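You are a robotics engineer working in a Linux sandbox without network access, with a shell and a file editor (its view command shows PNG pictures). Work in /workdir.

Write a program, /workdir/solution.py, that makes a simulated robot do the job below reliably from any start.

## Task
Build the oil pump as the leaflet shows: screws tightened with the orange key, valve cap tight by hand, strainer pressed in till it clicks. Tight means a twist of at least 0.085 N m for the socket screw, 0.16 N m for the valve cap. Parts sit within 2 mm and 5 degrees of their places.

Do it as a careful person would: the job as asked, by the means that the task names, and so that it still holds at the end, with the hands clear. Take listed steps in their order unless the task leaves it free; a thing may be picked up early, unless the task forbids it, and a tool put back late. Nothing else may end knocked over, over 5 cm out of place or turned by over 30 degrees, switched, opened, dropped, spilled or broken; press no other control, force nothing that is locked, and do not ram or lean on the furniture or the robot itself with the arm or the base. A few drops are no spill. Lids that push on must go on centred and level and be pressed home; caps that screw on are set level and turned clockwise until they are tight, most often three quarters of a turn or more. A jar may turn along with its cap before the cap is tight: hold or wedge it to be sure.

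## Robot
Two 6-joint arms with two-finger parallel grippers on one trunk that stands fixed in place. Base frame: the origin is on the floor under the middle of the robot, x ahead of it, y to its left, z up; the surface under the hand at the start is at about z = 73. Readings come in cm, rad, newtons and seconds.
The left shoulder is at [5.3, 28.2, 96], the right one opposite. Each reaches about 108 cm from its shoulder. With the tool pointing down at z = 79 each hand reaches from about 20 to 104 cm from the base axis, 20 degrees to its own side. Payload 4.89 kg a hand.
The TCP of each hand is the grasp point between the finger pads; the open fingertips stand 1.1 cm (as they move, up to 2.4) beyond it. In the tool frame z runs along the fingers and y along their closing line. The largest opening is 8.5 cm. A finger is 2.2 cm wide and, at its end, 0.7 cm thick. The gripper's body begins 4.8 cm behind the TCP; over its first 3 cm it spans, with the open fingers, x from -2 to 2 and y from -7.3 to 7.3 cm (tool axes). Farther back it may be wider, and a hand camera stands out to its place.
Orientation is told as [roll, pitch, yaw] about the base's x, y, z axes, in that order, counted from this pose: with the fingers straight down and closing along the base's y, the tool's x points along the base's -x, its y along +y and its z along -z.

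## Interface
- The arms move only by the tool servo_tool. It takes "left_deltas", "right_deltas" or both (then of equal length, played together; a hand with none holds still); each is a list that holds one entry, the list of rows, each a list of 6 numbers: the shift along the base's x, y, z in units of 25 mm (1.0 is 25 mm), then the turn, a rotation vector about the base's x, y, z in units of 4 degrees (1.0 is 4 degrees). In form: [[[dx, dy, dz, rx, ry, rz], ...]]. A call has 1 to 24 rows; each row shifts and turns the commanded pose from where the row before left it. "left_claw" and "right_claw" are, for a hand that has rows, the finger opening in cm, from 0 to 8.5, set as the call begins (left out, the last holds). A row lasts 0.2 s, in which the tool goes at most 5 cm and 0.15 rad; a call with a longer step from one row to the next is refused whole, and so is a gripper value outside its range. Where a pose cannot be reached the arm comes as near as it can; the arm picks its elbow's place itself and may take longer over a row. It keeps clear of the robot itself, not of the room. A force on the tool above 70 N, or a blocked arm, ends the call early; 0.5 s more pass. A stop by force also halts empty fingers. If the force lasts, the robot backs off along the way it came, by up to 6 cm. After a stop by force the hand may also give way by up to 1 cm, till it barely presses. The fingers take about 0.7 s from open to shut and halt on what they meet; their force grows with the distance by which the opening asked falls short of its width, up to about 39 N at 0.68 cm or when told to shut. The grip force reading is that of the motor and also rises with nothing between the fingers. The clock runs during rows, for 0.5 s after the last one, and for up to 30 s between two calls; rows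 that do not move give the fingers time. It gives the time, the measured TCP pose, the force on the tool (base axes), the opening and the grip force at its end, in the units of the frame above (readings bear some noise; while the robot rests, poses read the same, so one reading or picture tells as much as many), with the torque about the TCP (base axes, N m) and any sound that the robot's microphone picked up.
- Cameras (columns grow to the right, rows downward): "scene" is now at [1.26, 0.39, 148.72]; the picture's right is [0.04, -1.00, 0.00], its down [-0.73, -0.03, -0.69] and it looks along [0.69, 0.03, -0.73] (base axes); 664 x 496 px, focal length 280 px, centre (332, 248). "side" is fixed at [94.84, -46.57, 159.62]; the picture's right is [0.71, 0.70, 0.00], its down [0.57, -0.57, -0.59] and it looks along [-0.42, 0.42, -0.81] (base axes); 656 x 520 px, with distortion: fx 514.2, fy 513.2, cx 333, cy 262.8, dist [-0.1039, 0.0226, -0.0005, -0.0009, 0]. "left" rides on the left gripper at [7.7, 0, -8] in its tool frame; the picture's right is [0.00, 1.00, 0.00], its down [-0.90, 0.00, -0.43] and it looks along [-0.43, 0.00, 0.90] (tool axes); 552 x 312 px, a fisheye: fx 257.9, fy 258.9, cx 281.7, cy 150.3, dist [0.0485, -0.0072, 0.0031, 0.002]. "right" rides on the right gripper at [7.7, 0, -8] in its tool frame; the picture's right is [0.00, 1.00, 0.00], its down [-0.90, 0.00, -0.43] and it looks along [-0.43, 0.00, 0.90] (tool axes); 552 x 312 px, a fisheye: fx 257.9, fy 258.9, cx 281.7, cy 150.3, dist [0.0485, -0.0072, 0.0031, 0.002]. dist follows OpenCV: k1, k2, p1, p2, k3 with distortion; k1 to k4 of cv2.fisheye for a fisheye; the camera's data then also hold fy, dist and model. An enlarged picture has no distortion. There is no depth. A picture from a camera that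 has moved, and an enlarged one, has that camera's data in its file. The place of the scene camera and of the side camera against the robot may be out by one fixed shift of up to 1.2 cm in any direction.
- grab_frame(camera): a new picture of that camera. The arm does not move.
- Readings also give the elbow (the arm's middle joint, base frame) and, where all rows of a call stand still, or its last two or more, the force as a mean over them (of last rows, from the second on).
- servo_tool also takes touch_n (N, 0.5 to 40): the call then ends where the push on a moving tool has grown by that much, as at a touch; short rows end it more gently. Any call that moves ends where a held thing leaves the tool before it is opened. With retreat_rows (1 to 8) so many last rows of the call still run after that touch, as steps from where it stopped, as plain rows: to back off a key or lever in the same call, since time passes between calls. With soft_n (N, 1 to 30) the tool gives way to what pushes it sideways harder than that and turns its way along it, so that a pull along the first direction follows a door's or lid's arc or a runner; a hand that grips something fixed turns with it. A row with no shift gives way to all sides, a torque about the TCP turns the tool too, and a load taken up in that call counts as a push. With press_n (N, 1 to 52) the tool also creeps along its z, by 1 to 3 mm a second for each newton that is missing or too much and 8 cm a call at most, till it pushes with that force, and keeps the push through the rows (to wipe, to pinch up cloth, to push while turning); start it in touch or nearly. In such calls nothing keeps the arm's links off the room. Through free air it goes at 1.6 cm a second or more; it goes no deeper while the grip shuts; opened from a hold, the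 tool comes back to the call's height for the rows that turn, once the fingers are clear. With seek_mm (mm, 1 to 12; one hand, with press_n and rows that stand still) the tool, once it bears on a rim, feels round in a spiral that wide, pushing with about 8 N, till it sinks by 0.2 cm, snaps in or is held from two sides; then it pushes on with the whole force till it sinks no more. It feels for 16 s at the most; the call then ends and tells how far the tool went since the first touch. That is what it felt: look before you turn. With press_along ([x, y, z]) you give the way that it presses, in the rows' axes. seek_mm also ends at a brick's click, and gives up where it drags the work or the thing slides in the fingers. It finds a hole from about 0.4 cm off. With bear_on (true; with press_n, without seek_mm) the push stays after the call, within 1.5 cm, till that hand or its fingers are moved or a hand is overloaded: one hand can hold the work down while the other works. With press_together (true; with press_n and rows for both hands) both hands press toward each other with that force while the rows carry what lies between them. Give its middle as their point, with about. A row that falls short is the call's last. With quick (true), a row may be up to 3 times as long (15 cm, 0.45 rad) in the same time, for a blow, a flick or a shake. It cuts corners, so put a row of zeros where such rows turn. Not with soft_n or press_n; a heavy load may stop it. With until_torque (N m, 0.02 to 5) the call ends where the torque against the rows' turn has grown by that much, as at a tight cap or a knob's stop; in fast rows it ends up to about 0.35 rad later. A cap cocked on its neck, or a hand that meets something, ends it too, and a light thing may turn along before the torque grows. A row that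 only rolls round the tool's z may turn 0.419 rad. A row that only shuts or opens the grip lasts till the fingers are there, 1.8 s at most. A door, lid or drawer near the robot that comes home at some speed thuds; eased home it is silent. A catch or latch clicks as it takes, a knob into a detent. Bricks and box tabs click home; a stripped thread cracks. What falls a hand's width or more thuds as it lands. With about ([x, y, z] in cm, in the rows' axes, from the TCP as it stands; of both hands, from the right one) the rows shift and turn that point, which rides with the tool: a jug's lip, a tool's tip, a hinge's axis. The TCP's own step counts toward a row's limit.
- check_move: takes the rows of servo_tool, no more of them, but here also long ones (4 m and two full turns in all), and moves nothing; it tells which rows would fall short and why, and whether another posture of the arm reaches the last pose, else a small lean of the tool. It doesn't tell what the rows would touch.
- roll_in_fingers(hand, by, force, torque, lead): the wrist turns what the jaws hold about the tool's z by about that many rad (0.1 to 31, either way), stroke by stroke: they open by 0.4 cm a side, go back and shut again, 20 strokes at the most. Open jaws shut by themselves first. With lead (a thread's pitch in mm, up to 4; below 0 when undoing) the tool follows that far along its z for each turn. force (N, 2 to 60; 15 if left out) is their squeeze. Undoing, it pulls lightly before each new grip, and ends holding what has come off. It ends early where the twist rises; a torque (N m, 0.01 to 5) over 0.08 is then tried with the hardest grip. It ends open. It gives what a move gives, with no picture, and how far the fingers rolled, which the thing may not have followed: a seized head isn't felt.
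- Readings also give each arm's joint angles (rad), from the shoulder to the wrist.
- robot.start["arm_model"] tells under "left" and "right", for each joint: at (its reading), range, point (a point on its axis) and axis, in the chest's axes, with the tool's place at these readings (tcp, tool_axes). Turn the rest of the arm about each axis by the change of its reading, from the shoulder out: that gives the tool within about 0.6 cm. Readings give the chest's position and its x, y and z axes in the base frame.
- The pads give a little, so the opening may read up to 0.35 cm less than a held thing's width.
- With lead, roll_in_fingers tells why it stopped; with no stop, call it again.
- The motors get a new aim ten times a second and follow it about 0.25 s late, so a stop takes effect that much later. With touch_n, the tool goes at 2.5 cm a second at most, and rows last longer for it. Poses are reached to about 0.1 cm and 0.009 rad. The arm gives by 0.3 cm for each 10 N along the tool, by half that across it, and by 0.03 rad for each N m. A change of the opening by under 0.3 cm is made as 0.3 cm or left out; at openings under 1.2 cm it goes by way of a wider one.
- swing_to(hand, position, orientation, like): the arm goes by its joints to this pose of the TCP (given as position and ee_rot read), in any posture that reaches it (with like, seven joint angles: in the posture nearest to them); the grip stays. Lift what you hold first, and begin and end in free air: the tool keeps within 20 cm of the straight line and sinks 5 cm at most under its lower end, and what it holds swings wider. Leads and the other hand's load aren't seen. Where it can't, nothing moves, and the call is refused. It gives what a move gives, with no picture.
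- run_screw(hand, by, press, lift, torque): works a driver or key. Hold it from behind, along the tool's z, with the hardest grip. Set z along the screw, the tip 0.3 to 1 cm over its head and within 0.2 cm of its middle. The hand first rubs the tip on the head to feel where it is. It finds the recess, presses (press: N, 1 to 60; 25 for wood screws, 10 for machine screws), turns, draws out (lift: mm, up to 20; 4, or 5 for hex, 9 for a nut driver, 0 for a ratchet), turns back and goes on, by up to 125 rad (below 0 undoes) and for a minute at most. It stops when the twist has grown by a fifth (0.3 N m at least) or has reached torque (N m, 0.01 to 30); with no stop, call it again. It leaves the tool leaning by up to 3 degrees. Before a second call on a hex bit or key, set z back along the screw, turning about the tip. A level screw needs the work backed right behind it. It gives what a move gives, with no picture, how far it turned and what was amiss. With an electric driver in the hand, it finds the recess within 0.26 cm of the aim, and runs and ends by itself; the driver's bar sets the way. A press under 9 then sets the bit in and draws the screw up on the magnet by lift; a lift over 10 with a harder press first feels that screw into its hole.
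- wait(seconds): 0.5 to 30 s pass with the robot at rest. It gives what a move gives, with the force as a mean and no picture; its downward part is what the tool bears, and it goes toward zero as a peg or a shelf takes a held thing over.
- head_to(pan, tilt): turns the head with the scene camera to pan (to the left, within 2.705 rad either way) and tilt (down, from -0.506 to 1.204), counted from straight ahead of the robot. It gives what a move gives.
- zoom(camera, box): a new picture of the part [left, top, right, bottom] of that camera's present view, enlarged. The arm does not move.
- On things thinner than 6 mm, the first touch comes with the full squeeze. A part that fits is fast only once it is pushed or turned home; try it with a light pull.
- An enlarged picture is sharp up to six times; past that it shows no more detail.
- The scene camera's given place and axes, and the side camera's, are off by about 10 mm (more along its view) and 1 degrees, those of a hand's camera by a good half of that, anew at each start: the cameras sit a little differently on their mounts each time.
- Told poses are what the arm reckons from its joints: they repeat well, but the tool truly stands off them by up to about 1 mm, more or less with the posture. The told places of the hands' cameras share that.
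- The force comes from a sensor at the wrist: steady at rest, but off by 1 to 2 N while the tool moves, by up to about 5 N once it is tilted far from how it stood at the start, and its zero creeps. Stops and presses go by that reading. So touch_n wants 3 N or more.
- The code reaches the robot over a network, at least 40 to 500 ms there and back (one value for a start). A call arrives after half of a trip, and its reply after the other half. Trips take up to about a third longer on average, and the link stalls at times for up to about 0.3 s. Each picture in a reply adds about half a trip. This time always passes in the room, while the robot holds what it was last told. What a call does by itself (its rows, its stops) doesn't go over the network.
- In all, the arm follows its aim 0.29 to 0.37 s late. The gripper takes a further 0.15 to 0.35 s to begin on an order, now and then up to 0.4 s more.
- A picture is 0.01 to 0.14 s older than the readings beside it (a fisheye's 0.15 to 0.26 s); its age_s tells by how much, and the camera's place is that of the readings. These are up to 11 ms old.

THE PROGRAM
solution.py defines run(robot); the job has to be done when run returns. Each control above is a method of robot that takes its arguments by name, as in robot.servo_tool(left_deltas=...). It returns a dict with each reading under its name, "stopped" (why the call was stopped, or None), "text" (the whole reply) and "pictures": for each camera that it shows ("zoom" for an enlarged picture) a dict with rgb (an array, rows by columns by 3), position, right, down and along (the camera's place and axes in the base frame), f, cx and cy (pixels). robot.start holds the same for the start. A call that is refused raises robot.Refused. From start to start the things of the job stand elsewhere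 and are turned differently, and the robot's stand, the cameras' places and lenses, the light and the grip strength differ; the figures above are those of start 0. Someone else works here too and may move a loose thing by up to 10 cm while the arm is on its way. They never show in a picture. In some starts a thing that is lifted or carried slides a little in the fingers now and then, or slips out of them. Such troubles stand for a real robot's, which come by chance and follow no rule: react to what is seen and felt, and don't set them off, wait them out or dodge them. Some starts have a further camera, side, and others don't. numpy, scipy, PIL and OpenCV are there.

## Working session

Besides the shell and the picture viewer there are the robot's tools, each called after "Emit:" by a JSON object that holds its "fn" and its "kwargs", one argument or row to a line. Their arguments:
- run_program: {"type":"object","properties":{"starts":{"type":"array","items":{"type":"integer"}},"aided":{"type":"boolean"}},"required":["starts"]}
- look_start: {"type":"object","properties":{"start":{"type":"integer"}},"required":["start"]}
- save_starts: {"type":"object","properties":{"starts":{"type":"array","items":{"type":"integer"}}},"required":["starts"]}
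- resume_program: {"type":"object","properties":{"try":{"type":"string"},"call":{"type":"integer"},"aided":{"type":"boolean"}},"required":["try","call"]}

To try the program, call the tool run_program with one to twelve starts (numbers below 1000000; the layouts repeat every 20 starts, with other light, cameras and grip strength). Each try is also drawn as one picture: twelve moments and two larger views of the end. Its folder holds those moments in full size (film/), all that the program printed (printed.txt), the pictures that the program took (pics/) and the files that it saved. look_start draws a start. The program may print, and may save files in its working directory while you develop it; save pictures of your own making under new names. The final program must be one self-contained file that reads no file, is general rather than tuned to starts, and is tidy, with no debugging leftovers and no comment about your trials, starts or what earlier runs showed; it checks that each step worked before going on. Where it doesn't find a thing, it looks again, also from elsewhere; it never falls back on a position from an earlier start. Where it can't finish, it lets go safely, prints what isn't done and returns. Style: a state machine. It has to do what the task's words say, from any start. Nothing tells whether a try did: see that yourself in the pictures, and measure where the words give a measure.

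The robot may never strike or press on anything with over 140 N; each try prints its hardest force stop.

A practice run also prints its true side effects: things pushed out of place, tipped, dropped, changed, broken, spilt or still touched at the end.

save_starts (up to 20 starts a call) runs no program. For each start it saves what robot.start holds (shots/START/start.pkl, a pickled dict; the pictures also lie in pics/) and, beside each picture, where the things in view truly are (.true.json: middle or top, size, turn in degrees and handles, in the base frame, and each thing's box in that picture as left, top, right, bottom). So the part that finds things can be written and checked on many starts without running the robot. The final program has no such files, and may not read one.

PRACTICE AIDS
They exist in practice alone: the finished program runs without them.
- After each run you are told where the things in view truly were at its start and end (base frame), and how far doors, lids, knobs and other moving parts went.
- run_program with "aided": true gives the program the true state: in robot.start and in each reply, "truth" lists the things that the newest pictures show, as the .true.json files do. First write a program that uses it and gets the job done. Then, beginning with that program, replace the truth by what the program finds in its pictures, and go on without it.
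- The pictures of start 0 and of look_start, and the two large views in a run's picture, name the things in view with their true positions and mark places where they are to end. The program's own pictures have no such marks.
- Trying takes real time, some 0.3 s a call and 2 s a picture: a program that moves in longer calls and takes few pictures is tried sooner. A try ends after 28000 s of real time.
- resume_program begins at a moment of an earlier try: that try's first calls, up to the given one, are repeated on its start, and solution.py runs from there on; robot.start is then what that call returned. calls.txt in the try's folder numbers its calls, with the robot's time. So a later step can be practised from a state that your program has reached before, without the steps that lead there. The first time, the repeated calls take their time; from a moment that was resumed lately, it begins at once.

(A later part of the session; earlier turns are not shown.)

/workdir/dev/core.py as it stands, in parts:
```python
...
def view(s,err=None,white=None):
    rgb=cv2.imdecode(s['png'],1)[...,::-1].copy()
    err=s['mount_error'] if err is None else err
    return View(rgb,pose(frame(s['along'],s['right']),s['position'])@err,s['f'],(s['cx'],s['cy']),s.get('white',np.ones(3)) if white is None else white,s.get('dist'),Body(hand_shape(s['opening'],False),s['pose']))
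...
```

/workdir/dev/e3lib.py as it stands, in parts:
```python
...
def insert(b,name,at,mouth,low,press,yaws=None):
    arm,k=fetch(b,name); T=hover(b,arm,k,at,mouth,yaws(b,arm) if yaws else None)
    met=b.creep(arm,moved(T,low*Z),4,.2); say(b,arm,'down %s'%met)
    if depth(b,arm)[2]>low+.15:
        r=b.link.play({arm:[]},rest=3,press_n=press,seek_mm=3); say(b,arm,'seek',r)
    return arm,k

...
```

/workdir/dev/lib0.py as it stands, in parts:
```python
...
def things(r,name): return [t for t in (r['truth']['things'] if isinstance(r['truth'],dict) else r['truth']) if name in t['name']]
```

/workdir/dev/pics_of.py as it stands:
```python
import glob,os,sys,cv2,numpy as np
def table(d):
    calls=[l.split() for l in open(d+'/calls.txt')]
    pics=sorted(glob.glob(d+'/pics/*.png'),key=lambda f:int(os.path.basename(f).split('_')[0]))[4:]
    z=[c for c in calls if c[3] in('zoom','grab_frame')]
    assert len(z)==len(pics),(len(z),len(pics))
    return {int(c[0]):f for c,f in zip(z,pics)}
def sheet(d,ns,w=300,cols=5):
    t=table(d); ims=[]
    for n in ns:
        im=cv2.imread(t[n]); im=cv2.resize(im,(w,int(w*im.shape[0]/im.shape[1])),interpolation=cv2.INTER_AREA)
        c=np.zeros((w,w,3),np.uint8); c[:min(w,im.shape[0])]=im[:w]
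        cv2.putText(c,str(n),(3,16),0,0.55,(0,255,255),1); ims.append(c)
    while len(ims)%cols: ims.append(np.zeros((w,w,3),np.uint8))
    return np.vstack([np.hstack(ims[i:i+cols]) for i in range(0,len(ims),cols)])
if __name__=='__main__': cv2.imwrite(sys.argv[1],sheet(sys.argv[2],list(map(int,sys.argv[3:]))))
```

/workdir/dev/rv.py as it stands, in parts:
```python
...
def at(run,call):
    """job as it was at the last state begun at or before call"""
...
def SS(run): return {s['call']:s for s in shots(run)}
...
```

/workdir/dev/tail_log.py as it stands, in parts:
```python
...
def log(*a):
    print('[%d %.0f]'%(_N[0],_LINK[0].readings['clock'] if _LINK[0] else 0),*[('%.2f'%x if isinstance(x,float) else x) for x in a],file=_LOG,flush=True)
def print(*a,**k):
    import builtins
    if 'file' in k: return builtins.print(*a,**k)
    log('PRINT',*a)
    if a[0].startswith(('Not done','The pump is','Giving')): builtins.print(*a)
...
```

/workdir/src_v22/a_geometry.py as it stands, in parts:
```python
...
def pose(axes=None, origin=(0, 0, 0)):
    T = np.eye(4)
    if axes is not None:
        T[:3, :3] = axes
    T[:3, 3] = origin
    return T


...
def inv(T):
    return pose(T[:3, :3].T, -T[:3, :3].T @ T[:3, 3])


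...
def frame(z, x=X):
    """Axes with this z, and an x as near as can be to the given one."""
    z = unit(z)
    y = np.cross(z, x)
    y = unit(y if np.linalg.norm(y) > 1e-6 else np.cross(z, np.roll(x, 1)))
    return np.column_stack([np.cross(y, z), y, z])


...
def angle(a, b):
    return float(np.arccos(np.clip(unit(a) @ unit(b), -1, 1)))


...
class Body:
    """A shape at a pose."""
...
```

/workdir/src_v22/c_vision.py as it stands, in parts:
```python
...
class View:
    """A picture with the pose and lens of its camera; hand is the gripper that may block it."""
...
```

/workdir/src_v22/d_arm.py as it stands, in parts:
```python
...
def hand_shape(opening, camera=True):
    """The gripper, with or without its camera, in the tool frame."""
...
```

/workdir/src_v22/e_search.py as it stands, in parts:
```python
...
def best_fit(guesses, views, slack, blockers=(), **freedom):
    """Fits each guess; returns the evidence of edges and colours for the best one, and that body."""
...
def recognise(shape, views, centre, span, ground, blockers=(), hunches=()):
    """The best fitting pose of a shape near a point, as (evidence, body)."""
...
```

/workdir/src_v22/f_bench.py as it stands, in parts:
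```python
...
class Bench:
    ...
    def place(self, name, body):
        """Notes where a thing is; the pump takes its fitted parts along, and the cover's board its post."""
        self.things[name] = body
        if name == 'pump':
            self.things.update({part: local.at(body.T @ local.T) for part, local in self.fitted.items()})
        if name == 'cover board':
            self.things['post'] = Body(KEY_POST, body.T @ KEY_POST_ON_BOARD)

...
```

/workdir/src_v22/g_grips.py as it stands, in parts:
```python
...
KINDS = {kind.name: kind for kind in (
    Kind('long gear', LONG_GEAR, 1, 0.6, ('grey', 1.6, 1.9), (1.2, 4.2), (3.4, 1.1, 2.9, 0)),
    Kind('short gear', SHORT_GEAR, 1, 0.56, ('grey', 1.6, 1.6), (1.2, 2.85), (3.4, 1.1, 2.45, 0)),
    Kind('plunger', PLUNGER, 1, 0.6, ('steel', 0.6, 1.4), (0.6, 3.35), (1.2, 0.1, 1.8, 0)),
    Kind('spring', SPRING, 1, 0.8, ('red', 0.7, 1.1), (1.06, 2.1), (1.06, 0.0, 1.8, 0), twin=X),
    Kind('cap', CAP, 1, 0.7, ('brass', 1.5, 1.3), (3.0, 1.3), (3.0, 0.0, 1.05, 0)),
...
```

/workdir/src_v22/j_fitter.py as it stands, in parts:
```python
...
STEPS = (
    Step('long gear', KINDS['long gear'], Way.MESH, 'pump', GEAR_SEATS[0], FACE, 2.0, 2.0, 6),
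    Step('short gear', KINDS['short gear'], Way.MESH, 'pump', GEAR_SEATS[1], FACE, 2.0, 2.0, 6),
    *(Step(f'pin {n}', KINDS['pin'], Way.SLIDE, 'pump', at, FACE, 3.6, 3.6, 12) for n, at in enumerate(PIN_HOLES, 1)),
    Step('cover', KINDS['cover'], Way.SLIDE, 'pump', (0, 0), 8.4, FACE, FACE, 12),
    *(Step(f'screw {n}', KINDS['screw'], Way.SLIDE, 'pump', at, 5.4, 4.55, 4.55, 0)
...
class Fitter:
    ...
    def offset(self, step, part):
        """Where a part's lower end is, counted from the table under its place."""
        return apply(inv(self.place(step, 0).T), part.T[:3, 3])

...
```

```bash
cd /workdir; export OMP_NUM_THREADS=1 OPENBLAS_NUM_THREADS=1; cat dev/core.py; cat > /tmp/t225.py <<'E'
import sys; sys.path.insert(0,'/workdir/dev')
from rv import *
from pics_of import table
t=table('/workdir/keep/022_start225')
job=at('023_start225',104); b=job.bench; arm=b.left
MOUNT=arm.told_mount
def load(c,opening):
    f=t[c]; p=json.load(open(f[:-3]+'json')); rgb=cv2.imread(f)[...,::-1].copy()
    told=pose(frame(np.array(p['along']),np.array(p['right'])),p['position'])
    print(c,(told@inv(MOUNT))[:3,3],np.degrees(angle((told@inv(MOUNT))[:3,2],-Z)))
    return View(rgb,told@arm.mount_error,p['f'],(p['cx'],p['cy']),arm.white,p.get('dist'),Body(hand_shape(opening,False),told@inv(MOUNT)))
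print(SS('023_start225')[105]['pose'][:3,3])
load(96,1.2); print(SS('023_start225')[96]['pose'][:3,3])
step=STEPS[0]; F=job.fitter
for vs in ([load(131,2.6)],[load(c,8.5) for c in (134,136,138)]):
    for rise in (0,-.4,.5,1,1.6):
        e,p=best_fit([F.place(step,step.home+rise)],vs,.25,[b.things['pump']],give=(0.05, 0.05, 0.3, 0.02, 0.02, 0.02))
        e2,p2=best_fit([F.place(step,step.home+rise)],vs,.5,[b.things['pump']],give=(0.2, 0.2, 0.3, 0.08, 0.08, 0.08))
        print(rise,'%.2f'%e,F.offset(step,p),p.axis,'| %.2f'%e2,F.offset(step,p2),p2.axis)
E
python /tmp/t225.py; sed -n 1,191p src/f_bench.py
```

```text
import glob,pickle,sys,json,time
sys.path.insert(0,'/workdir'); sys.path.insert(0,'/workdir/dev')
for _f in sorted(glob.glob('/workdir/src/*.py')): exec(compile(open(_f).read(),_f,'exec'))
from mont import mont
np.set_printoptions(precision=3,suppress=True,linewidth=170)
STARTS=[0,1,2,3,4,6,7,9,12,13,16,17]
def gam(im,g=0.7): return (255*(im/255.)**g).astype(np.uint8)
def shots(run):
    f=open(f'/workdir/runs/{run}/shots.pkl','rb'); out=[]
    while True:
        try: x=pickle.load(f)
        except Exception: return out
        out+=x if isinstance(x,list) else [x]
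def view(s,err=None,white=None):
    rgb=cv2.imdecode(s['png'],1)[...,::-1].copy()
    err=s['mount_error'] if err is None else err
    return View(rgb,pose(frame(s['along'],s['right']),s['position'])@err,s['f'],(s['cx'],s['cy']),s.get('white',np.ones(3)) if white is None else white,s.get('dist'),Body(hand_shape(s['opening'],False),s['pose']))
def draw(v,bodies,blockers=(),r=1.0,crop=None,size=None):
    im=gam(v.rgb[...,::-1]).copy()
    for b in bodies:
        p,t=v.outline(b,blockers)
        for u in v.project(apply(b.T,p)): cv2.circle(im,(int(u[0]*16),int(u[1]*16)),int(16*r),(255,0,255),-1,cv2.LINE_AA,4)
    if crop:
        b=bodies[0]; u=v.project(b.middle); h=crop*b.shape.reach*v.f/np.linalg.norm(b.middle-v.eye)
        n=size or 250; k=n/(2*h)
        im=cv2.warpAffine(im,np.array([[k,0,n/2-k*u[0]],[0,k,n/2-k*u[1]]]),(n,n),flags=cv2.INTER_AREA if k<1 else cv2.INTER_CUBIC)
    return im
def tpose(t):
    return pose(rot(np.radians(t['yaw'])*Z),np.array(t['centre'])-[0,0,t['size'][2]/2])
[57.01 15.02 85.41]
96 [57.317 14.961 84.912] 0.30993297263967734
[57.06 14.97 84.78]
131 [56.879 15.184 86.371] 1.2469102560021001
134 [62.304 15.021 91.103] 0.24782470057757075
136 [54.683 20.359 87.944] 0.1975543914998083
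138 [54.645  9.758 88.056] 0.18736506615328788
0 0.52 [-0.006  0.026  2.204] [-0.003  0.012  1.   ] | 0.79 [0.062 0.095 1.792] [-0.05   0.026  0.998]
-0.4 0.70 [0.025 0.005 1.465] [-0.004  0.017  1.   ] | 0.80 [0.053 0.05  1.578] [-0.023  0.024  0.999]
0.5 0.50 [-0.008 -0.004  2.346] [-0.003  0.011  1.   ] | 0.56 [0.043 0.053 2.469] [-0.035  0.027  0.999]
1 0.43 [-0.047 -0.014  2.969] [0.003 0.002 1.   ] | 0.53 [ 0.052 -0.427  2.906] [0.08  0.028 0.996]
1.6 0.29 [-0.048 -0.007  3.68 ] [ 0.003 -0.002  1.   ] | 0.31 [-0.024 -0.013  3.633] [0.013 0.013 1.   ]
0 0.46 [-0.025 -0.008  1.795] [ 0.004 -0.011  1.   ] | 0.38 [0.038 0.007 1.951] [-0.014  0.019  1.   ]
-0.4 0.44 [-0.014 -0.012  1.722] [ 0.008 -0.008  1.   ] | 0.46 [ 0.033 -0.025  1.633] [0.02  0.011 1.   ]
0.5 0.31 [ 0.002 -0.031  2.525] [0.006 0.003 1.   ] | 0.35 [ 0.043 -0.239  2.719] [0.024 0.019 1.   ]
1 0.28 [ 0.004 -0.023  2.75 ] [0.004 0.004 1.   ] | 0.37 [-0.004 -0.526  3.036] [0.089 0.003 0.996]
1.6 0.24 [0.021 0.005 3.555] [0.004 0.003 1.   ] | 0.30 [-0.034  0.164  3.322] [ 0.011 -0.015  1.   ]


# --------------------------------------------------------------------- bench

TABLE_TOP = 73.0
CRUISE = TABLE_TOP + 9.0
LINE_OF_SIGHT = unit((0, -0.2, 1))
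# The hand's yaw, pitch and roll, the camera's distance, and how far beside the pump it aims.
CALIBRATION_VIEWS = ((0, 0.1, 0, 25, 0), (-1.1, 0, 0, 21, 0), (0, -0.3, 0, 24, 0), (1.1, 0, 0, 21, 0),
                     (0, 0.4, 0, 21, 0), (0, 0, -0.35, 22, 0), (0, 0, 0.3, 22, 0),
                     (0, 0.1, 0, 22, -11), (0, -0.2, 0, 22, -11), (0, -0.2, 0, 33, -15),
                     (0, -0.2, 0, 33, 15), (0, -0.2, 0, 22, 11), (0, 0.1, 0, 22, 11))


def tilted(yaw=0.0, pitch=0.0, roll=0.0):
    """Tool axes turned so from straight down; a pitch above zero points the fingers back at the robot."""
    return rot(yaw * Z) @ rot(pitch * Y) @ rot(roll * X) @ HAND_DOWN


def raised(body):
    """A board or the pump without the plate that it stands on."""
    return Body(Shape(body.shape.solids[1:]), body.T)


class Bench:
    """Knows what stands where, and gets the arms and their cameras round it."""

    def __init__(self, robot):
        self.link = Link(robot)
        self.left, self.right = self.arms = Arm(self.link, 'left'), Arm(self.link, 'right')
        self.things = {}
        self.fitted = {}

    def other(self, arm):
        return self.right if arm is self.left else self.left

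    def arms_for(self, point):
        """Both arms, the one on the point's side first."""
        return self.arms if point[1] > 0 else self.arms[::-1]

    @property
    def middle(self):
        """The place on the table midway between the boards."""
        return (self.things['gear board'].T[:3, 3] + self.things['cover board'].T[:3, 3]) / 2

    def place(self, name, body):
        """Notes where a thing is; the pump takes its fitted parts along, and the cover's board its post."""
        self.things[name] = body
        if name == 'pump':
            self.things.update({part: local.at(body.T @ local.T) for part, local in self.fitted.items()})
        if name == 'cover board':
            self.things['post'] = Body(KEY_POST, body.T @ KEY_POST_ON_BOARD)

    def around(self, point, within, without=()):
        return [body for name, body in self.things.items() if name not in without and body.distance(point) < within]

    # ---- keeping clear

    def clearance(self, points, without=(), limit=3.0):
        """How far each point is from the things on the bench, counted up to the limit."""
        flat = points.reshape(-1, 3)
        room, centre = np.full(len(flat), limit), flat.mean(0)
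        for body in self.around(centre, np.linalg.norm(flat - centre, axis=1).max() + limit, without):
            local = apply(inv(body.T), flat)
            near = ((local > body.shape.low - limit) & (local < body.shape.high + limit)).all(1)
            room[near] = np.minimum(room[near], body.shape.distance(local[near]))
        return room.reshape(points.shape[:-1])

    def room(self, arm, T, opening=None, without=(), loaded=True, alone=False):
        """The least room, up to 3 cm, that the arm with what it holds has at a tool pose."""
        links = arm.links(T)
        if links is None:
            return -np.inf
        points, radii = hand_balls(round(arm.opening if opening is None else opening, 1))
        room = min(3.0, (self.clearance(apply(T, points), without, 3.6) - radii).min(),
                   (self.clearance(links[0], without, 9.0) - links[1]).min())
        if loaded and arm.load:
            room = min(room, self.clearance(apply(T @ arm.load.T, arm.load.shape.surface(0.5)), without).min())
        return room if alone else min(room, self.room_between(arm, T, self.other(arm).pose, opening))

    def room_between(self, arm, T, other_T, opening=None):
        """The least room between the two arms at these tool poses."""
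        other, opening = self.other(arm), round(arm.opening if opening is None else opening, 1)
        hands = Body(hand_shape(opening), T), Body(hand_shape(other.opening), other_T)
        links, gaps = (arm.links(T), other.links(other_T)), [3.0]
        for balls, hand in zip(links, hands[::-1]):
            if balls:
                gaps.append((hand.distance(balls[0]) - balls[1]).min())
        if all(links):
            (mine, my_radii), (others, other_radii) = links
            gaps.append((np.linalg.norm(mine[:, None] - others, axis=2) - my_radii[:, None] - other_radii).min())
        if np.linalg.norm(T[:3, 3] - other_T[:3, 3]) < 35:
            points, radii = hand_balls(opening)
            gaps.append((hands[1].distance(apply(T, points)) - radii).min())
        return float(min(gaps))

    # ---- moving

    def lowest(self, arm, T):
        """The height of the lowest point of the hand and its load at a tool pose."""
        hand = apply(T, hand_balls(round(arm.opening, 1))[0])[:, 2].min()
        return min(hand, arm.load.at(T @ arm.load.T).bottom) if arm.load else hand

    def exits(self, arm, end):
        """Clear ways, as lists of poses, from a tool pose up to where the hand passes over all the parts."""
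        least = max(self.room(arm, end), -3.0)
        least = min(0.7 * least, least, 1.2) - 0.08
        for back, aside in ((0, 0), (5, 0), (10, 0), (0, 3), (0, 7), (4, 4), (16, 0)):
            for azimuth in spread(0, 2 * np.pi, 0.8) if aside else [0]:
                out = moved(end @ shift(z=-back), aside * bearing(azimuth))
                way = [out] * bool(back or aside)
                rise = CRUISE - self.lowest(arm, out)
                while rise < 26 and self.room(arm, moved(out, max(rise, 0) * Z)) < 1.25:
                    rise = max(rise, 0) + 2
                way += [moved(out, rise * Z)] * bool(rise > 0)
                if rise < 26 and self.clear(arm, [end, *way], least):
                    yield way

    def clear(self, arm, corners, least):
        """Whether the arm keeps so much room along the straight lines between tool poses."""
        return all(self.room(arm, T) > least for a, b in itertools.pairwise(corners) for T in arm.between(a, b, 1.5))

    def ways(self, arm, start, goal, low):
        """Clear ways between two tool poses, by their corners; unless low, they pass over all the parts."""
        least = min(self.room(arm, start), self.room(arm, goal))
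        near = np.linalg.norm((goal - start)[:2, 3]) < 2.5 and turn_between(start, goal) < 0.5
        if (low or near) and self.clear(arm, [start, goal], min(0.7 * least, least, 1.2) - 0.08):
            yield [start, goal]
        outs, ins = ([way for way in itertools.islice(self.exits(arm, end), 2)] for end in (start, goal))
        for out, into in itertools.product(outs, ins):
            a, b = [start, *out][-1], [goal, *into][-1]
            top = max(a[2, 3], b[2, 3])
            detours = [[]] + [[moved(T, (top + rise - T[2, 3]) * Z) for T in (a, b)] for rise in (0, 4, 9, 16)]
            for height, rise in itertools.product((96, 106), (0, 6)):
                front = arm.posed((42, (start[1, 3] + goal[1, 3]) / 2, height))
                detours.append([moved(a, rise * Z), front, moved(b, rise * Z)])
            detours += [[a @ shift(z=-first), b @ shift(z=-last)] for first, last in ((0, 8), (8, 0), (8, 8), (14, 14))]
            for detour in detours:
                if self.clear(arm, [a, *detour, b], 1.1):
                    yield [start, *out, *detour, *into[::-1], goal]

    def route(self, arm, start, goal, low=False):
        """A clear path from one tool pose to another, or None."""
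        corners = self.room(arm, goal) >= 0 and next(self.ways(arm, start, goal, low), None)
        if not corners:
            return None
        legs = [(a, b) for a, b in itertools.pairwise(corners) if np.abs(a - b).max() > 1e-6]
        return [T for a, b in legs for T in arm.between(a, b) + [b]] or [goal]

    def travel(self, arm, goal, opening=None, low=False):
        """Takes the arm through free air to a tool pose."""
        if opening is not None and abs(opening - arm.opening) > 0.25:
            self.set_opening(arm, opening)
        for _ in range(3):
            path = self.route(arm, arm.pose, goal, low)
            if path or any(True for _ in self.exits(arm, arm.pose)) and self.room(arm, arm.pose) > 0:
                break
            self.wriggle(arm)
        if not path:
            raise NoWay(f'the {arm.side} arm finds no clear way')
        self.follow(arm, path)

    def wriggle(self, arm):
        """Makes the small move that gains most room for an arm that is hemmed in or at the end of its reach."""
        start, spin = arm.pose, np.clip(arm.spin(arm.pose), 0.2 - SPIN_LIMIT, SPIN_LIMIT - 0.2)
        position, along = start[:3, 3], start[:3, 2]
        for far, lean in ((2.5, 0.25), (5, 0.5), (9, 0.9)):
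            options = [arm.posed(position + far * way, along - down * Z, spin)
                       for down in (0, lean) for way in (0 * Z, -along, Z, X, -X, Y, -Y)]
            goal = max(options, key=lambda T: self.room(arm, T) + max(self.room(arm, halfway(start, T)), -3))
            if self.room(arm, goal) > 0:
                break
        self.creep(arm, goal, 10)

    def set_opening(self, arm, opening):
        """Opens or shuts the empty fingers, after rising to where they have room for it."""
        if min(self.room(arm, arm.pose, width) for width in (opening, (opening + arm.opening) / 2)) < 0.3:
            for way in itertools.islice(self.exits(arm, arm.pose), 1):
                path = [T for a, b in itertools.pairwise([arm.pose, *way]) for T in arm.between(a, b) + [b]]
                if path:
                    self.follow(arm, path)
        arm.grip(opening)

    def follow(self, arm, path):
        """Leads the arm along a path and lets it settle, since a picture is older than the readings beside it."""
        stopped = self.link.play({arm: path}, rest=2)['stopped']
        if stopped:
            raise Setback(f'the {arm.side} arm was stopped: {stopped}')
        if np.linalg.norm(arm.pose[:3, 3] - path[-1][:3, 3]) > 0.6:
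            raise NoWay(f'the {arm.side} arm fell short')
```

```bash
cd /workdir; export OMP_NUM_THREADS=1 OPENBLAS_NUM_THREADS=1; nproc; python - <<'E'
calls=[l.split() for l in open('runs/022_start235/calls.txt')]
w=[i for i,c in enumerate(calls) if c[3]=='wait']
print(w)
print(' '.join(f'{c[0]}{c[3][0]}@{float(c[1]):.0f}' for c in calls[w[5]-14:w[7]+14]))
E
ls runs/022_start235/film; grep -n "STANDOFF =" src/*; sed -n '/^def hand_shape/,/^class Link/p' src/d_arm.py; sed -n '/    def play/,/^class/p' src/d_arm.py; sed -n '/    def between/,/^    def [a-z]/p' src/d_arm.py
cat > /tmp/look.py <<'E'
import sys; sys.path.insert(0,'/workdir/dev')
from rv import *
for run in sys.argv[1:]:
    S=SS(run)
    for line in open(f'/workdir/runs/{run}/log.txt'):
        m=_re.match(r'\[(\d+) \d+\]\s+examine (long gear|short gear|strainer) \d+ ([\d.]+) \[([^\]]*)\]',line)
        if not m: continue
        c=int(m[1]); mid=np.array(list(map(float,m[4].split()))); vs=[view(S[k]) for k in sorted(k for k in S if k<=c)[-3:]]
        out=[]
        for o in ('long gear','short gear','strainer'):
            e,b=recognise(KINDS[o].shape,vs,mid,1.6,73.0); out.append('%s %.2f'%(o,e))
        print(run,c,m[2],m[3],out,flush=True)
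    SS.cache_clear()
E
ls runs | grep "^021" | cat - <(echo 023_start230) | xargs -P 4 -n 1 python /tmp/look.py
```

```text
1
[91, 186, 348, 357, 359, 437, 439, 468, 543, 635, 663]
424s@756 425z@756 426s@758 427s@760 428s@762 429s@763 430s@765 431s@771 432s@772 433s@776 434z@776 435s@784 436z@784 437z@785 438w@791 439s@795 440w@813 441s@818 442s@819 443s@821 444s@823 445s@824 446s@826 447s@828 448s@830 449s@833 450z@833 451s@835 452z@835 453s@837 454z@837 455s@840 456s@844 457z@844 458s@846 459s@849 460s@850 461s@852 462s@853 463s@860 464s@861 465s@862 466s@866 467z@866 468s@869 469w@870 470s@872 471s@874 472s@879 473s@885 474s@886 475s@888 476s@890 477s@891 478s@892 479s@895 480s@896 481s@899 482z@899
00_0s.png
01_54s.png
02_136s.png
03_216s.png
04_334s.png
05_517s.png
06_719s.png
07_958s.png
08_1183s.png
09_1520s.png
10_1974s.png
11_2393s.png
src/d_arm.py:9:STANDOFF = 3.5
def hand_shape(opening, camera=True):
    """The gripper, with or without its camera, in the tool frame."""
    half, tip = opening / 2, fingertip(opening)
    solids = [Post(4.0, -24.0, -7.8), Block((-2.0, 2.0), (-4.2, 4.2), (-7.8, -4.8))]
    solids += [Block((3.5, 9.8), (-2.3, 2.3), (-11.0, -6.6))] * camera
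    for inner, outer, wide, z0, z1 in ((0.0, 0.72, PAD_HALF_WIDTH, tip - 3.75, tip),
                                       (0.7, 1.4, 0.8, tip - 3.75, tip - 0.58),
                                       (1.4, 2.0, 0.8, tip - 3.75, tip - 2.4),
                                       (-0.1, 3.3, 1.95, tip - 6.0, tip - 3.7),
                                       (-1.0, 5.6 - 0.6 * half, 1.95, -9.5, tip - 6.0)):
        for sign in (-1, 1):
            solids.append(Block((-wide, wide), sorted((sign * (half + inner), sign * (half + outer))), (z0, z1)))
    return Shape(solids)


@functools.lru_cache(None)
def finger_ends(opening):
    """A few points on the outer edges of the fingertips."""
    pads = grid(np.linspace(-1, 1, 6) * PAD_HALF_WIDTH, (0, 0.72), [0])
    sides = grid((-PAD_HALF_WIDTH, PAD_HALF_WIDTH), (0, 0.72), (-0.5, -1.0))
    backs = grid(np.linspace(-0.8, 0.8, 4), [1.4], [-0.58])
    points = np.concatenate([p.reshape(-1, 3) for p in (pads, sides, backs)]) + (0, opening / 2, fingertip(opening))
    return np.concatenate([points, points * (1, -1, 1)])


@functools.lru_cache(None)
def hand_balls(opening):
    """Balls (centres, radii) that cover the outside of the hand, finely so at the fingertips."""
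    pieces = []
    for solid in hand_shape(opening).solids:
        step, radius = (0.3, 0.0) if solid.low[2] > -3.2 else (0.8, 0.15) if solid.low[2] > -10 else (1.6, 0.6)
        points = solid.surface(step)
        pieces.append((points, np.full(len(points), radius)))
    return joined(pieces)


class Link:
    def play(self, paths, claws=None, rest=0, **options):
        """Leads arms through their lists of tool poses, one pose a row; returns the last reply."""
        rows = {}
        for arm, path in paths.items():
            poses = [arm.pose] + list(path)
            rows[arm] = [[*((b[:3, 3] - a[:3, 3]) / 2.5), *(np.degrees(rotvec(b[:3, :3] @ a[:3, :3].T)) / 4)]
                         for a, b in zip(poses, poses[1:])]
        count = max(map(len, rows.values())) + rest
        for first in range(0, count, 24):
            arguments = dict(options)
            for arm, steps in rows.items():
                padded = steps + [[0.0] * 6] * (count - len(steps))
                arguments[arm.side + '_deltas'] = [np.array(padded[first:first + 24]).tolist()]
                if first == 0 and (claws or {}).get(arm) is not None:
                    arguments[arm.side + '_claw'] = float(np.clip(claws[arm], 0, FULL_OPEN))
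            reply = self.call('servo_tool', **arguments)
            if reply['stopped'] or 'out of reach' in reply['text']:
                break
        return reply


class Arm:
    def between(self, start, goal, stride=4.2, turn=0.135):
        """Tool poses, a row apart, that lead straight from start to goal without overrunning the last joint."""
        spins = self.spin(start), self.spin(goal)
        swing = angle(start[:3, 2], goal[:3, 2]) + abs(spins[1] - spins[0])
        count = int(max(1, np.linalg.norm(goal[:3, 3] - start[:3, 3]) / stride + 0.999, 0.7 * swing / turn))
        while True:
            path = [self.posed((1 - t) * start[:3, 3] + t * goal[:3, 3], (1 - t) * start[:3, 2] + t * goal[:3, 2],
                               (1 - t) * spins[0] + t * spins[1]) for t in np.arange(1, count + 1) / count]
            largest = max(map(turn_between, [start] + path, path))
            if largest <= turn * 1.05 or count > 90:
                return path
            count = int(count * largest / turn) + 1

    def grip(self, opening, rows=1):Traceback (most recent call last):
  File "/tmp/look.py", line 6, in <module>
    m=_re.match(r'\[(\d+) \d+\]\s+examine (long gear|short gear|strainer) \d+ ([\d.]+) \[([^\]]*)\]',line)
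      ^^^
NameError: name '_re' is not defined
Traceback (most recent call last):
  File "/tmp/look.py", line 6, in <module>
    m=_re.match(r'\[(\d+) \d+\]\s+examine (long gear|short gear|strainer) \d+ ([\d.]+) \[([^\]]*)\]',line)
      ^^^
NameError: name '_re' is not defined
Traceback (most recent call last):
  File "/tmp/look.py", line 6, in <module>
    m=_re.match(r'\[(\d+) \d+\]\s+examine (long gear|short gear|strainer) \d+ ([\d.]+) \[([^\]]*)\]',line)
      ^^^
NameError: name '_re' is not defined
Traceback (most recent call last):
  File "/tmp/look.py", line 6, in <module>
    m=_re.match(r'\[(\d+) \d+\]\s+examine (long gear|short gear|strainer) \d+ ([\d.]+) \[([^\]]*)\]',line)
      ^^^
NameError: name '_re' is not defined
Traceback (most recent call last):
  File "/tmp/look.py", line 6, in <module>
    m=_re.match(r'\[(\d+) \d+\]\s+examine (long gear|short gear|strainer) \d+ ([\d.]+) \[([^\]]*)\]',line)
      ^^^
NameError: name '_re' is not defined
Traceback (most recent call last):
  File "/tmp/look.py", line 6, in <module>
    m=_re.match(r'\[(\d+) \d+\]\s+examine (long gear|short gear|strainer) \d+ ([\d.]+) \[([^\]]*)\]',line)
      ^^^
NameError: name '_re' is not defined
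Traceback (most recent call last):
  File "/tmp/look.py", line 6, in <module>
    m=_re.match(r'\[(\d+) \d+\]\s+examine (long gear|short gear|strainer) \d+ ([\d.]+) \[([^\]]*)\]',line)
      ^^^
NameError: name '_re' is not defined
Traceback (most recent call last):
  File "/tmp/look.py", line 6, in <module>
    m=_re.match(r'\[(\d+) \d+\]\s+examine (long gear|short gear|strainer) \d+ ([\d.]+) \[([^\]]*)\]',line)
      ^^^
NameError: name '_re' is not defined
Traceback (most recent call last):
  File "/tmp/look.py", line 6, in <module>
    m=_re.match(r'\[(\d+) \d+\]\s+examine (long gear|short gear|strainer) \d+ ([\d.]+) \[([^\]]*)\]',line)
      ^^^
NameError: name '_re' is not defined
Traceback (most recent call last):
  File "/tmp/look.py", line 6, in <module>
    m=_re.match(r'\[(\d+) \d+\]\s+examine (long gear|short gear|strainer) \d+ ([\d.]+) \[([^\]]*)\]',line)
      ^^^
NameError: name '_re' is not defined
Traceback (most recent call last):
  File "/tmp/look.py", line 6, in <module>
    m=_re.match(r'\[(\d+) \d+\]\s+examine (long gear|short gear|strainer) \d+ ([\d.]+) \[([^\]]*)\]',line)
      ^^^
NameError: name '_re' is not defined
```

```bash
cd /workdir; export OMP_NUM_THREADS=1 OPENBLAS_NUM_THREADS=1; cat dev/ed.py; sed -i 's/_re\./re./; s/^from rv import \*/from rv import *\nimport re/' /tmp/look.py; timeout 200 python /tmp/look.py 023_start230 021_start200 021_start201 021_start206 021_start209 021_start213 021_start217; grep -n "def surface" -A12 src/a_geometry.py | head -60
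```

```text
def sub(f,old,new):
    p='/workdir/src/'+f.removesuffix('.py')+'.py'; s=open(p).read(); assert s.count(old)==1,(f,old,s.count(old)); open(p,'w').write(s.replace(old,new))
def between(f,a,b,new):
    p='/workdir/src/'+f.removesuffix('.py')+'.py'; s=open(p).read(); i=s.index(a); j=s.index(b,i) if b else len(s); open(p,'w').write(s[:i]+new+s[j:])
023_start230 86 long gear 0.81 ['long gear 0.77', 'short gear 0.54', 'strainer 0.86']
021_start200 84 long gear 1.02 ['long gear 1.02', 'short gear 0.31', 'strainer 0.33']
021_start200 113 short gear 0.93 ['long gear 0.38', 'short gear 0.93', 'strainer 0.32']
021_start200 814 strainer 1.08 ['long gear 0.64', 'short gear 0.49', 'strainer 1.08']
021_start201 94 long gear 0.93 ['long gear 0.93', 'short gear 0.25', 'strainer 0.27']
021_start201 123 short gear 0.96 ['long gear 0.41', 'short gear 0.96', 'strainer 0.41']
021_start201 957 strainer 1.12 ['long gear 0.66', 'short gear 0.48', 'strainer 1.11']
021_start206 86 long gear 0.94 ['long gear 0.93', 'short gear 0.27', 'strainer 0.28']
021_start206 115 long gear 0.94 ['long gear 0.93', 'short gear 0.26', 'strainer 0.28']
021_start206 144 short gear 0.97 ['long gear 0.46', 'short gear 0.95', 'strainer 0.32']
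021_start206 763 strainer 0.71 ['long gear 0.43', 'short gear 0.42', 'strainer 0.38']
021_start206 793 strainer 0.97 ['long gear 0.37', 'short gear 0.51', 'strainer 0.97']
021_start206 822 strainer 0.83 ['long gear 0.41', 'short gear 0.43', 'strainer 0.82']
021_start209 86 long gear 0.94 ['long gear 0.94', 'short gear 0.24', 'strainer 0.33']
021_start209 115 short gear 0.98 ['long gear 0.51', 'short gear 0.98', 'strainer 0.30']
021_start209 126 short gear 0.19 ['long gear 0.13', 'short gear 0.20', 'strainer 0.22']
021_start209 144 short gear 0.89 ['long gear 0.36', 'short gear 0.88', 'strainer 0.36']
021_start209 814 strainer 1.12 ['long gear 0.68', 'short gear 0.50', 'strainer 1.12']
021_start213 84 long gear 0.95 ['long gear 0.95', 'short gear 0.32', 'strainer 0.30']
021_start213 135 short gear 1.00 ['long gear 0.29', 'short gear 1.00', 'strainer 0.32']
021_start213 763 strainer 1.17 ['long gear 0.66', 'short gear 0.47', 'strainer 1.17']
021_start217 84 long gear 0.95 ['long gear 0.94', 'short gear 0.36', 'strainer 0.30']
021_start217 131 short gear 0.87 ['long gear 0.56', 'short gear 0.58', 'strainer 0.34']
021_start217 868 strainer 0.74 ['long gear 0.44', 'short gear 0.41', 'strainer 0.73']
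185:    def surface(self, step):
186-        inner = self.radius - max(self.bevel)
187-        low, high = self.z0 + self.bevel[0], self.z1 - self.bevel[1]
188-        rings = [(z, self.radius) for z in np.linspace(low, high, int((high - low) / step) + 2)]
189-        rings += [(z, r) for z in (self.z0, self.z1) for r in spread(0, inner, step)]
190-        return np.concatenate([arc(*self.at, z, r, step)[0] for z, r in rings])
191-
192-
193-class Block:
194-    """A box along the axes; its upright edges may be rounded."""
195-
196-    def __init__(self, xs, ys, zs, stuff=None, corner=0.0, edged=True):
197-        self.low, self.high = np.array([xs, ys, zs], float).T
--
217:    def surface(self, step):
218-        counts = np.ceil((self.high - self.low) / step).astype(int) + 1
219-        points = grid(*map(np.linspace, self.low, self.high, counts)).reshape(-1, 3)
220-        return points[((points == self.low) | (points == self.high)).any(1)]
221-
222-
223-class Bar(Block):
224-    """A box with all its edges rounded."""
225-
226-    def distance(self, p):
227-        q = np.abs(p - (self.low + self.high) / 2) - (self.high - self.low) / 2 + self.corner
228-        return np.linalg.norm(np.maximum(q, 0), axis=-1) + np.minimum(q.max(-1), 0) - self.corner
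229-
--
257:    def surface(self, step):
258-        """Points on the outside."""
259-        if step not in self._surface:
260-            points = np.concatenate([s.surface(step) for s in self.solids])
261-            self._surface[step] = points[self.distance(points) > -1e-3]
262-        return self._surface[step]
263-
264-    def hides(self, points, eye, margin=-0.012):
265-        """Which points lie behind this shape, seen from the eye."""
266-        way = unit(eye - points)
267-        with np.errstate(divide='ignore', invalid='ignore'):
268-            a, b = (self.low - 0.3 - points) / way, (self.high + 0.3 - points) / way
269-        enter = np.maximum(np.nanmax(np.minimum(a, b), 1), 0.03)
```

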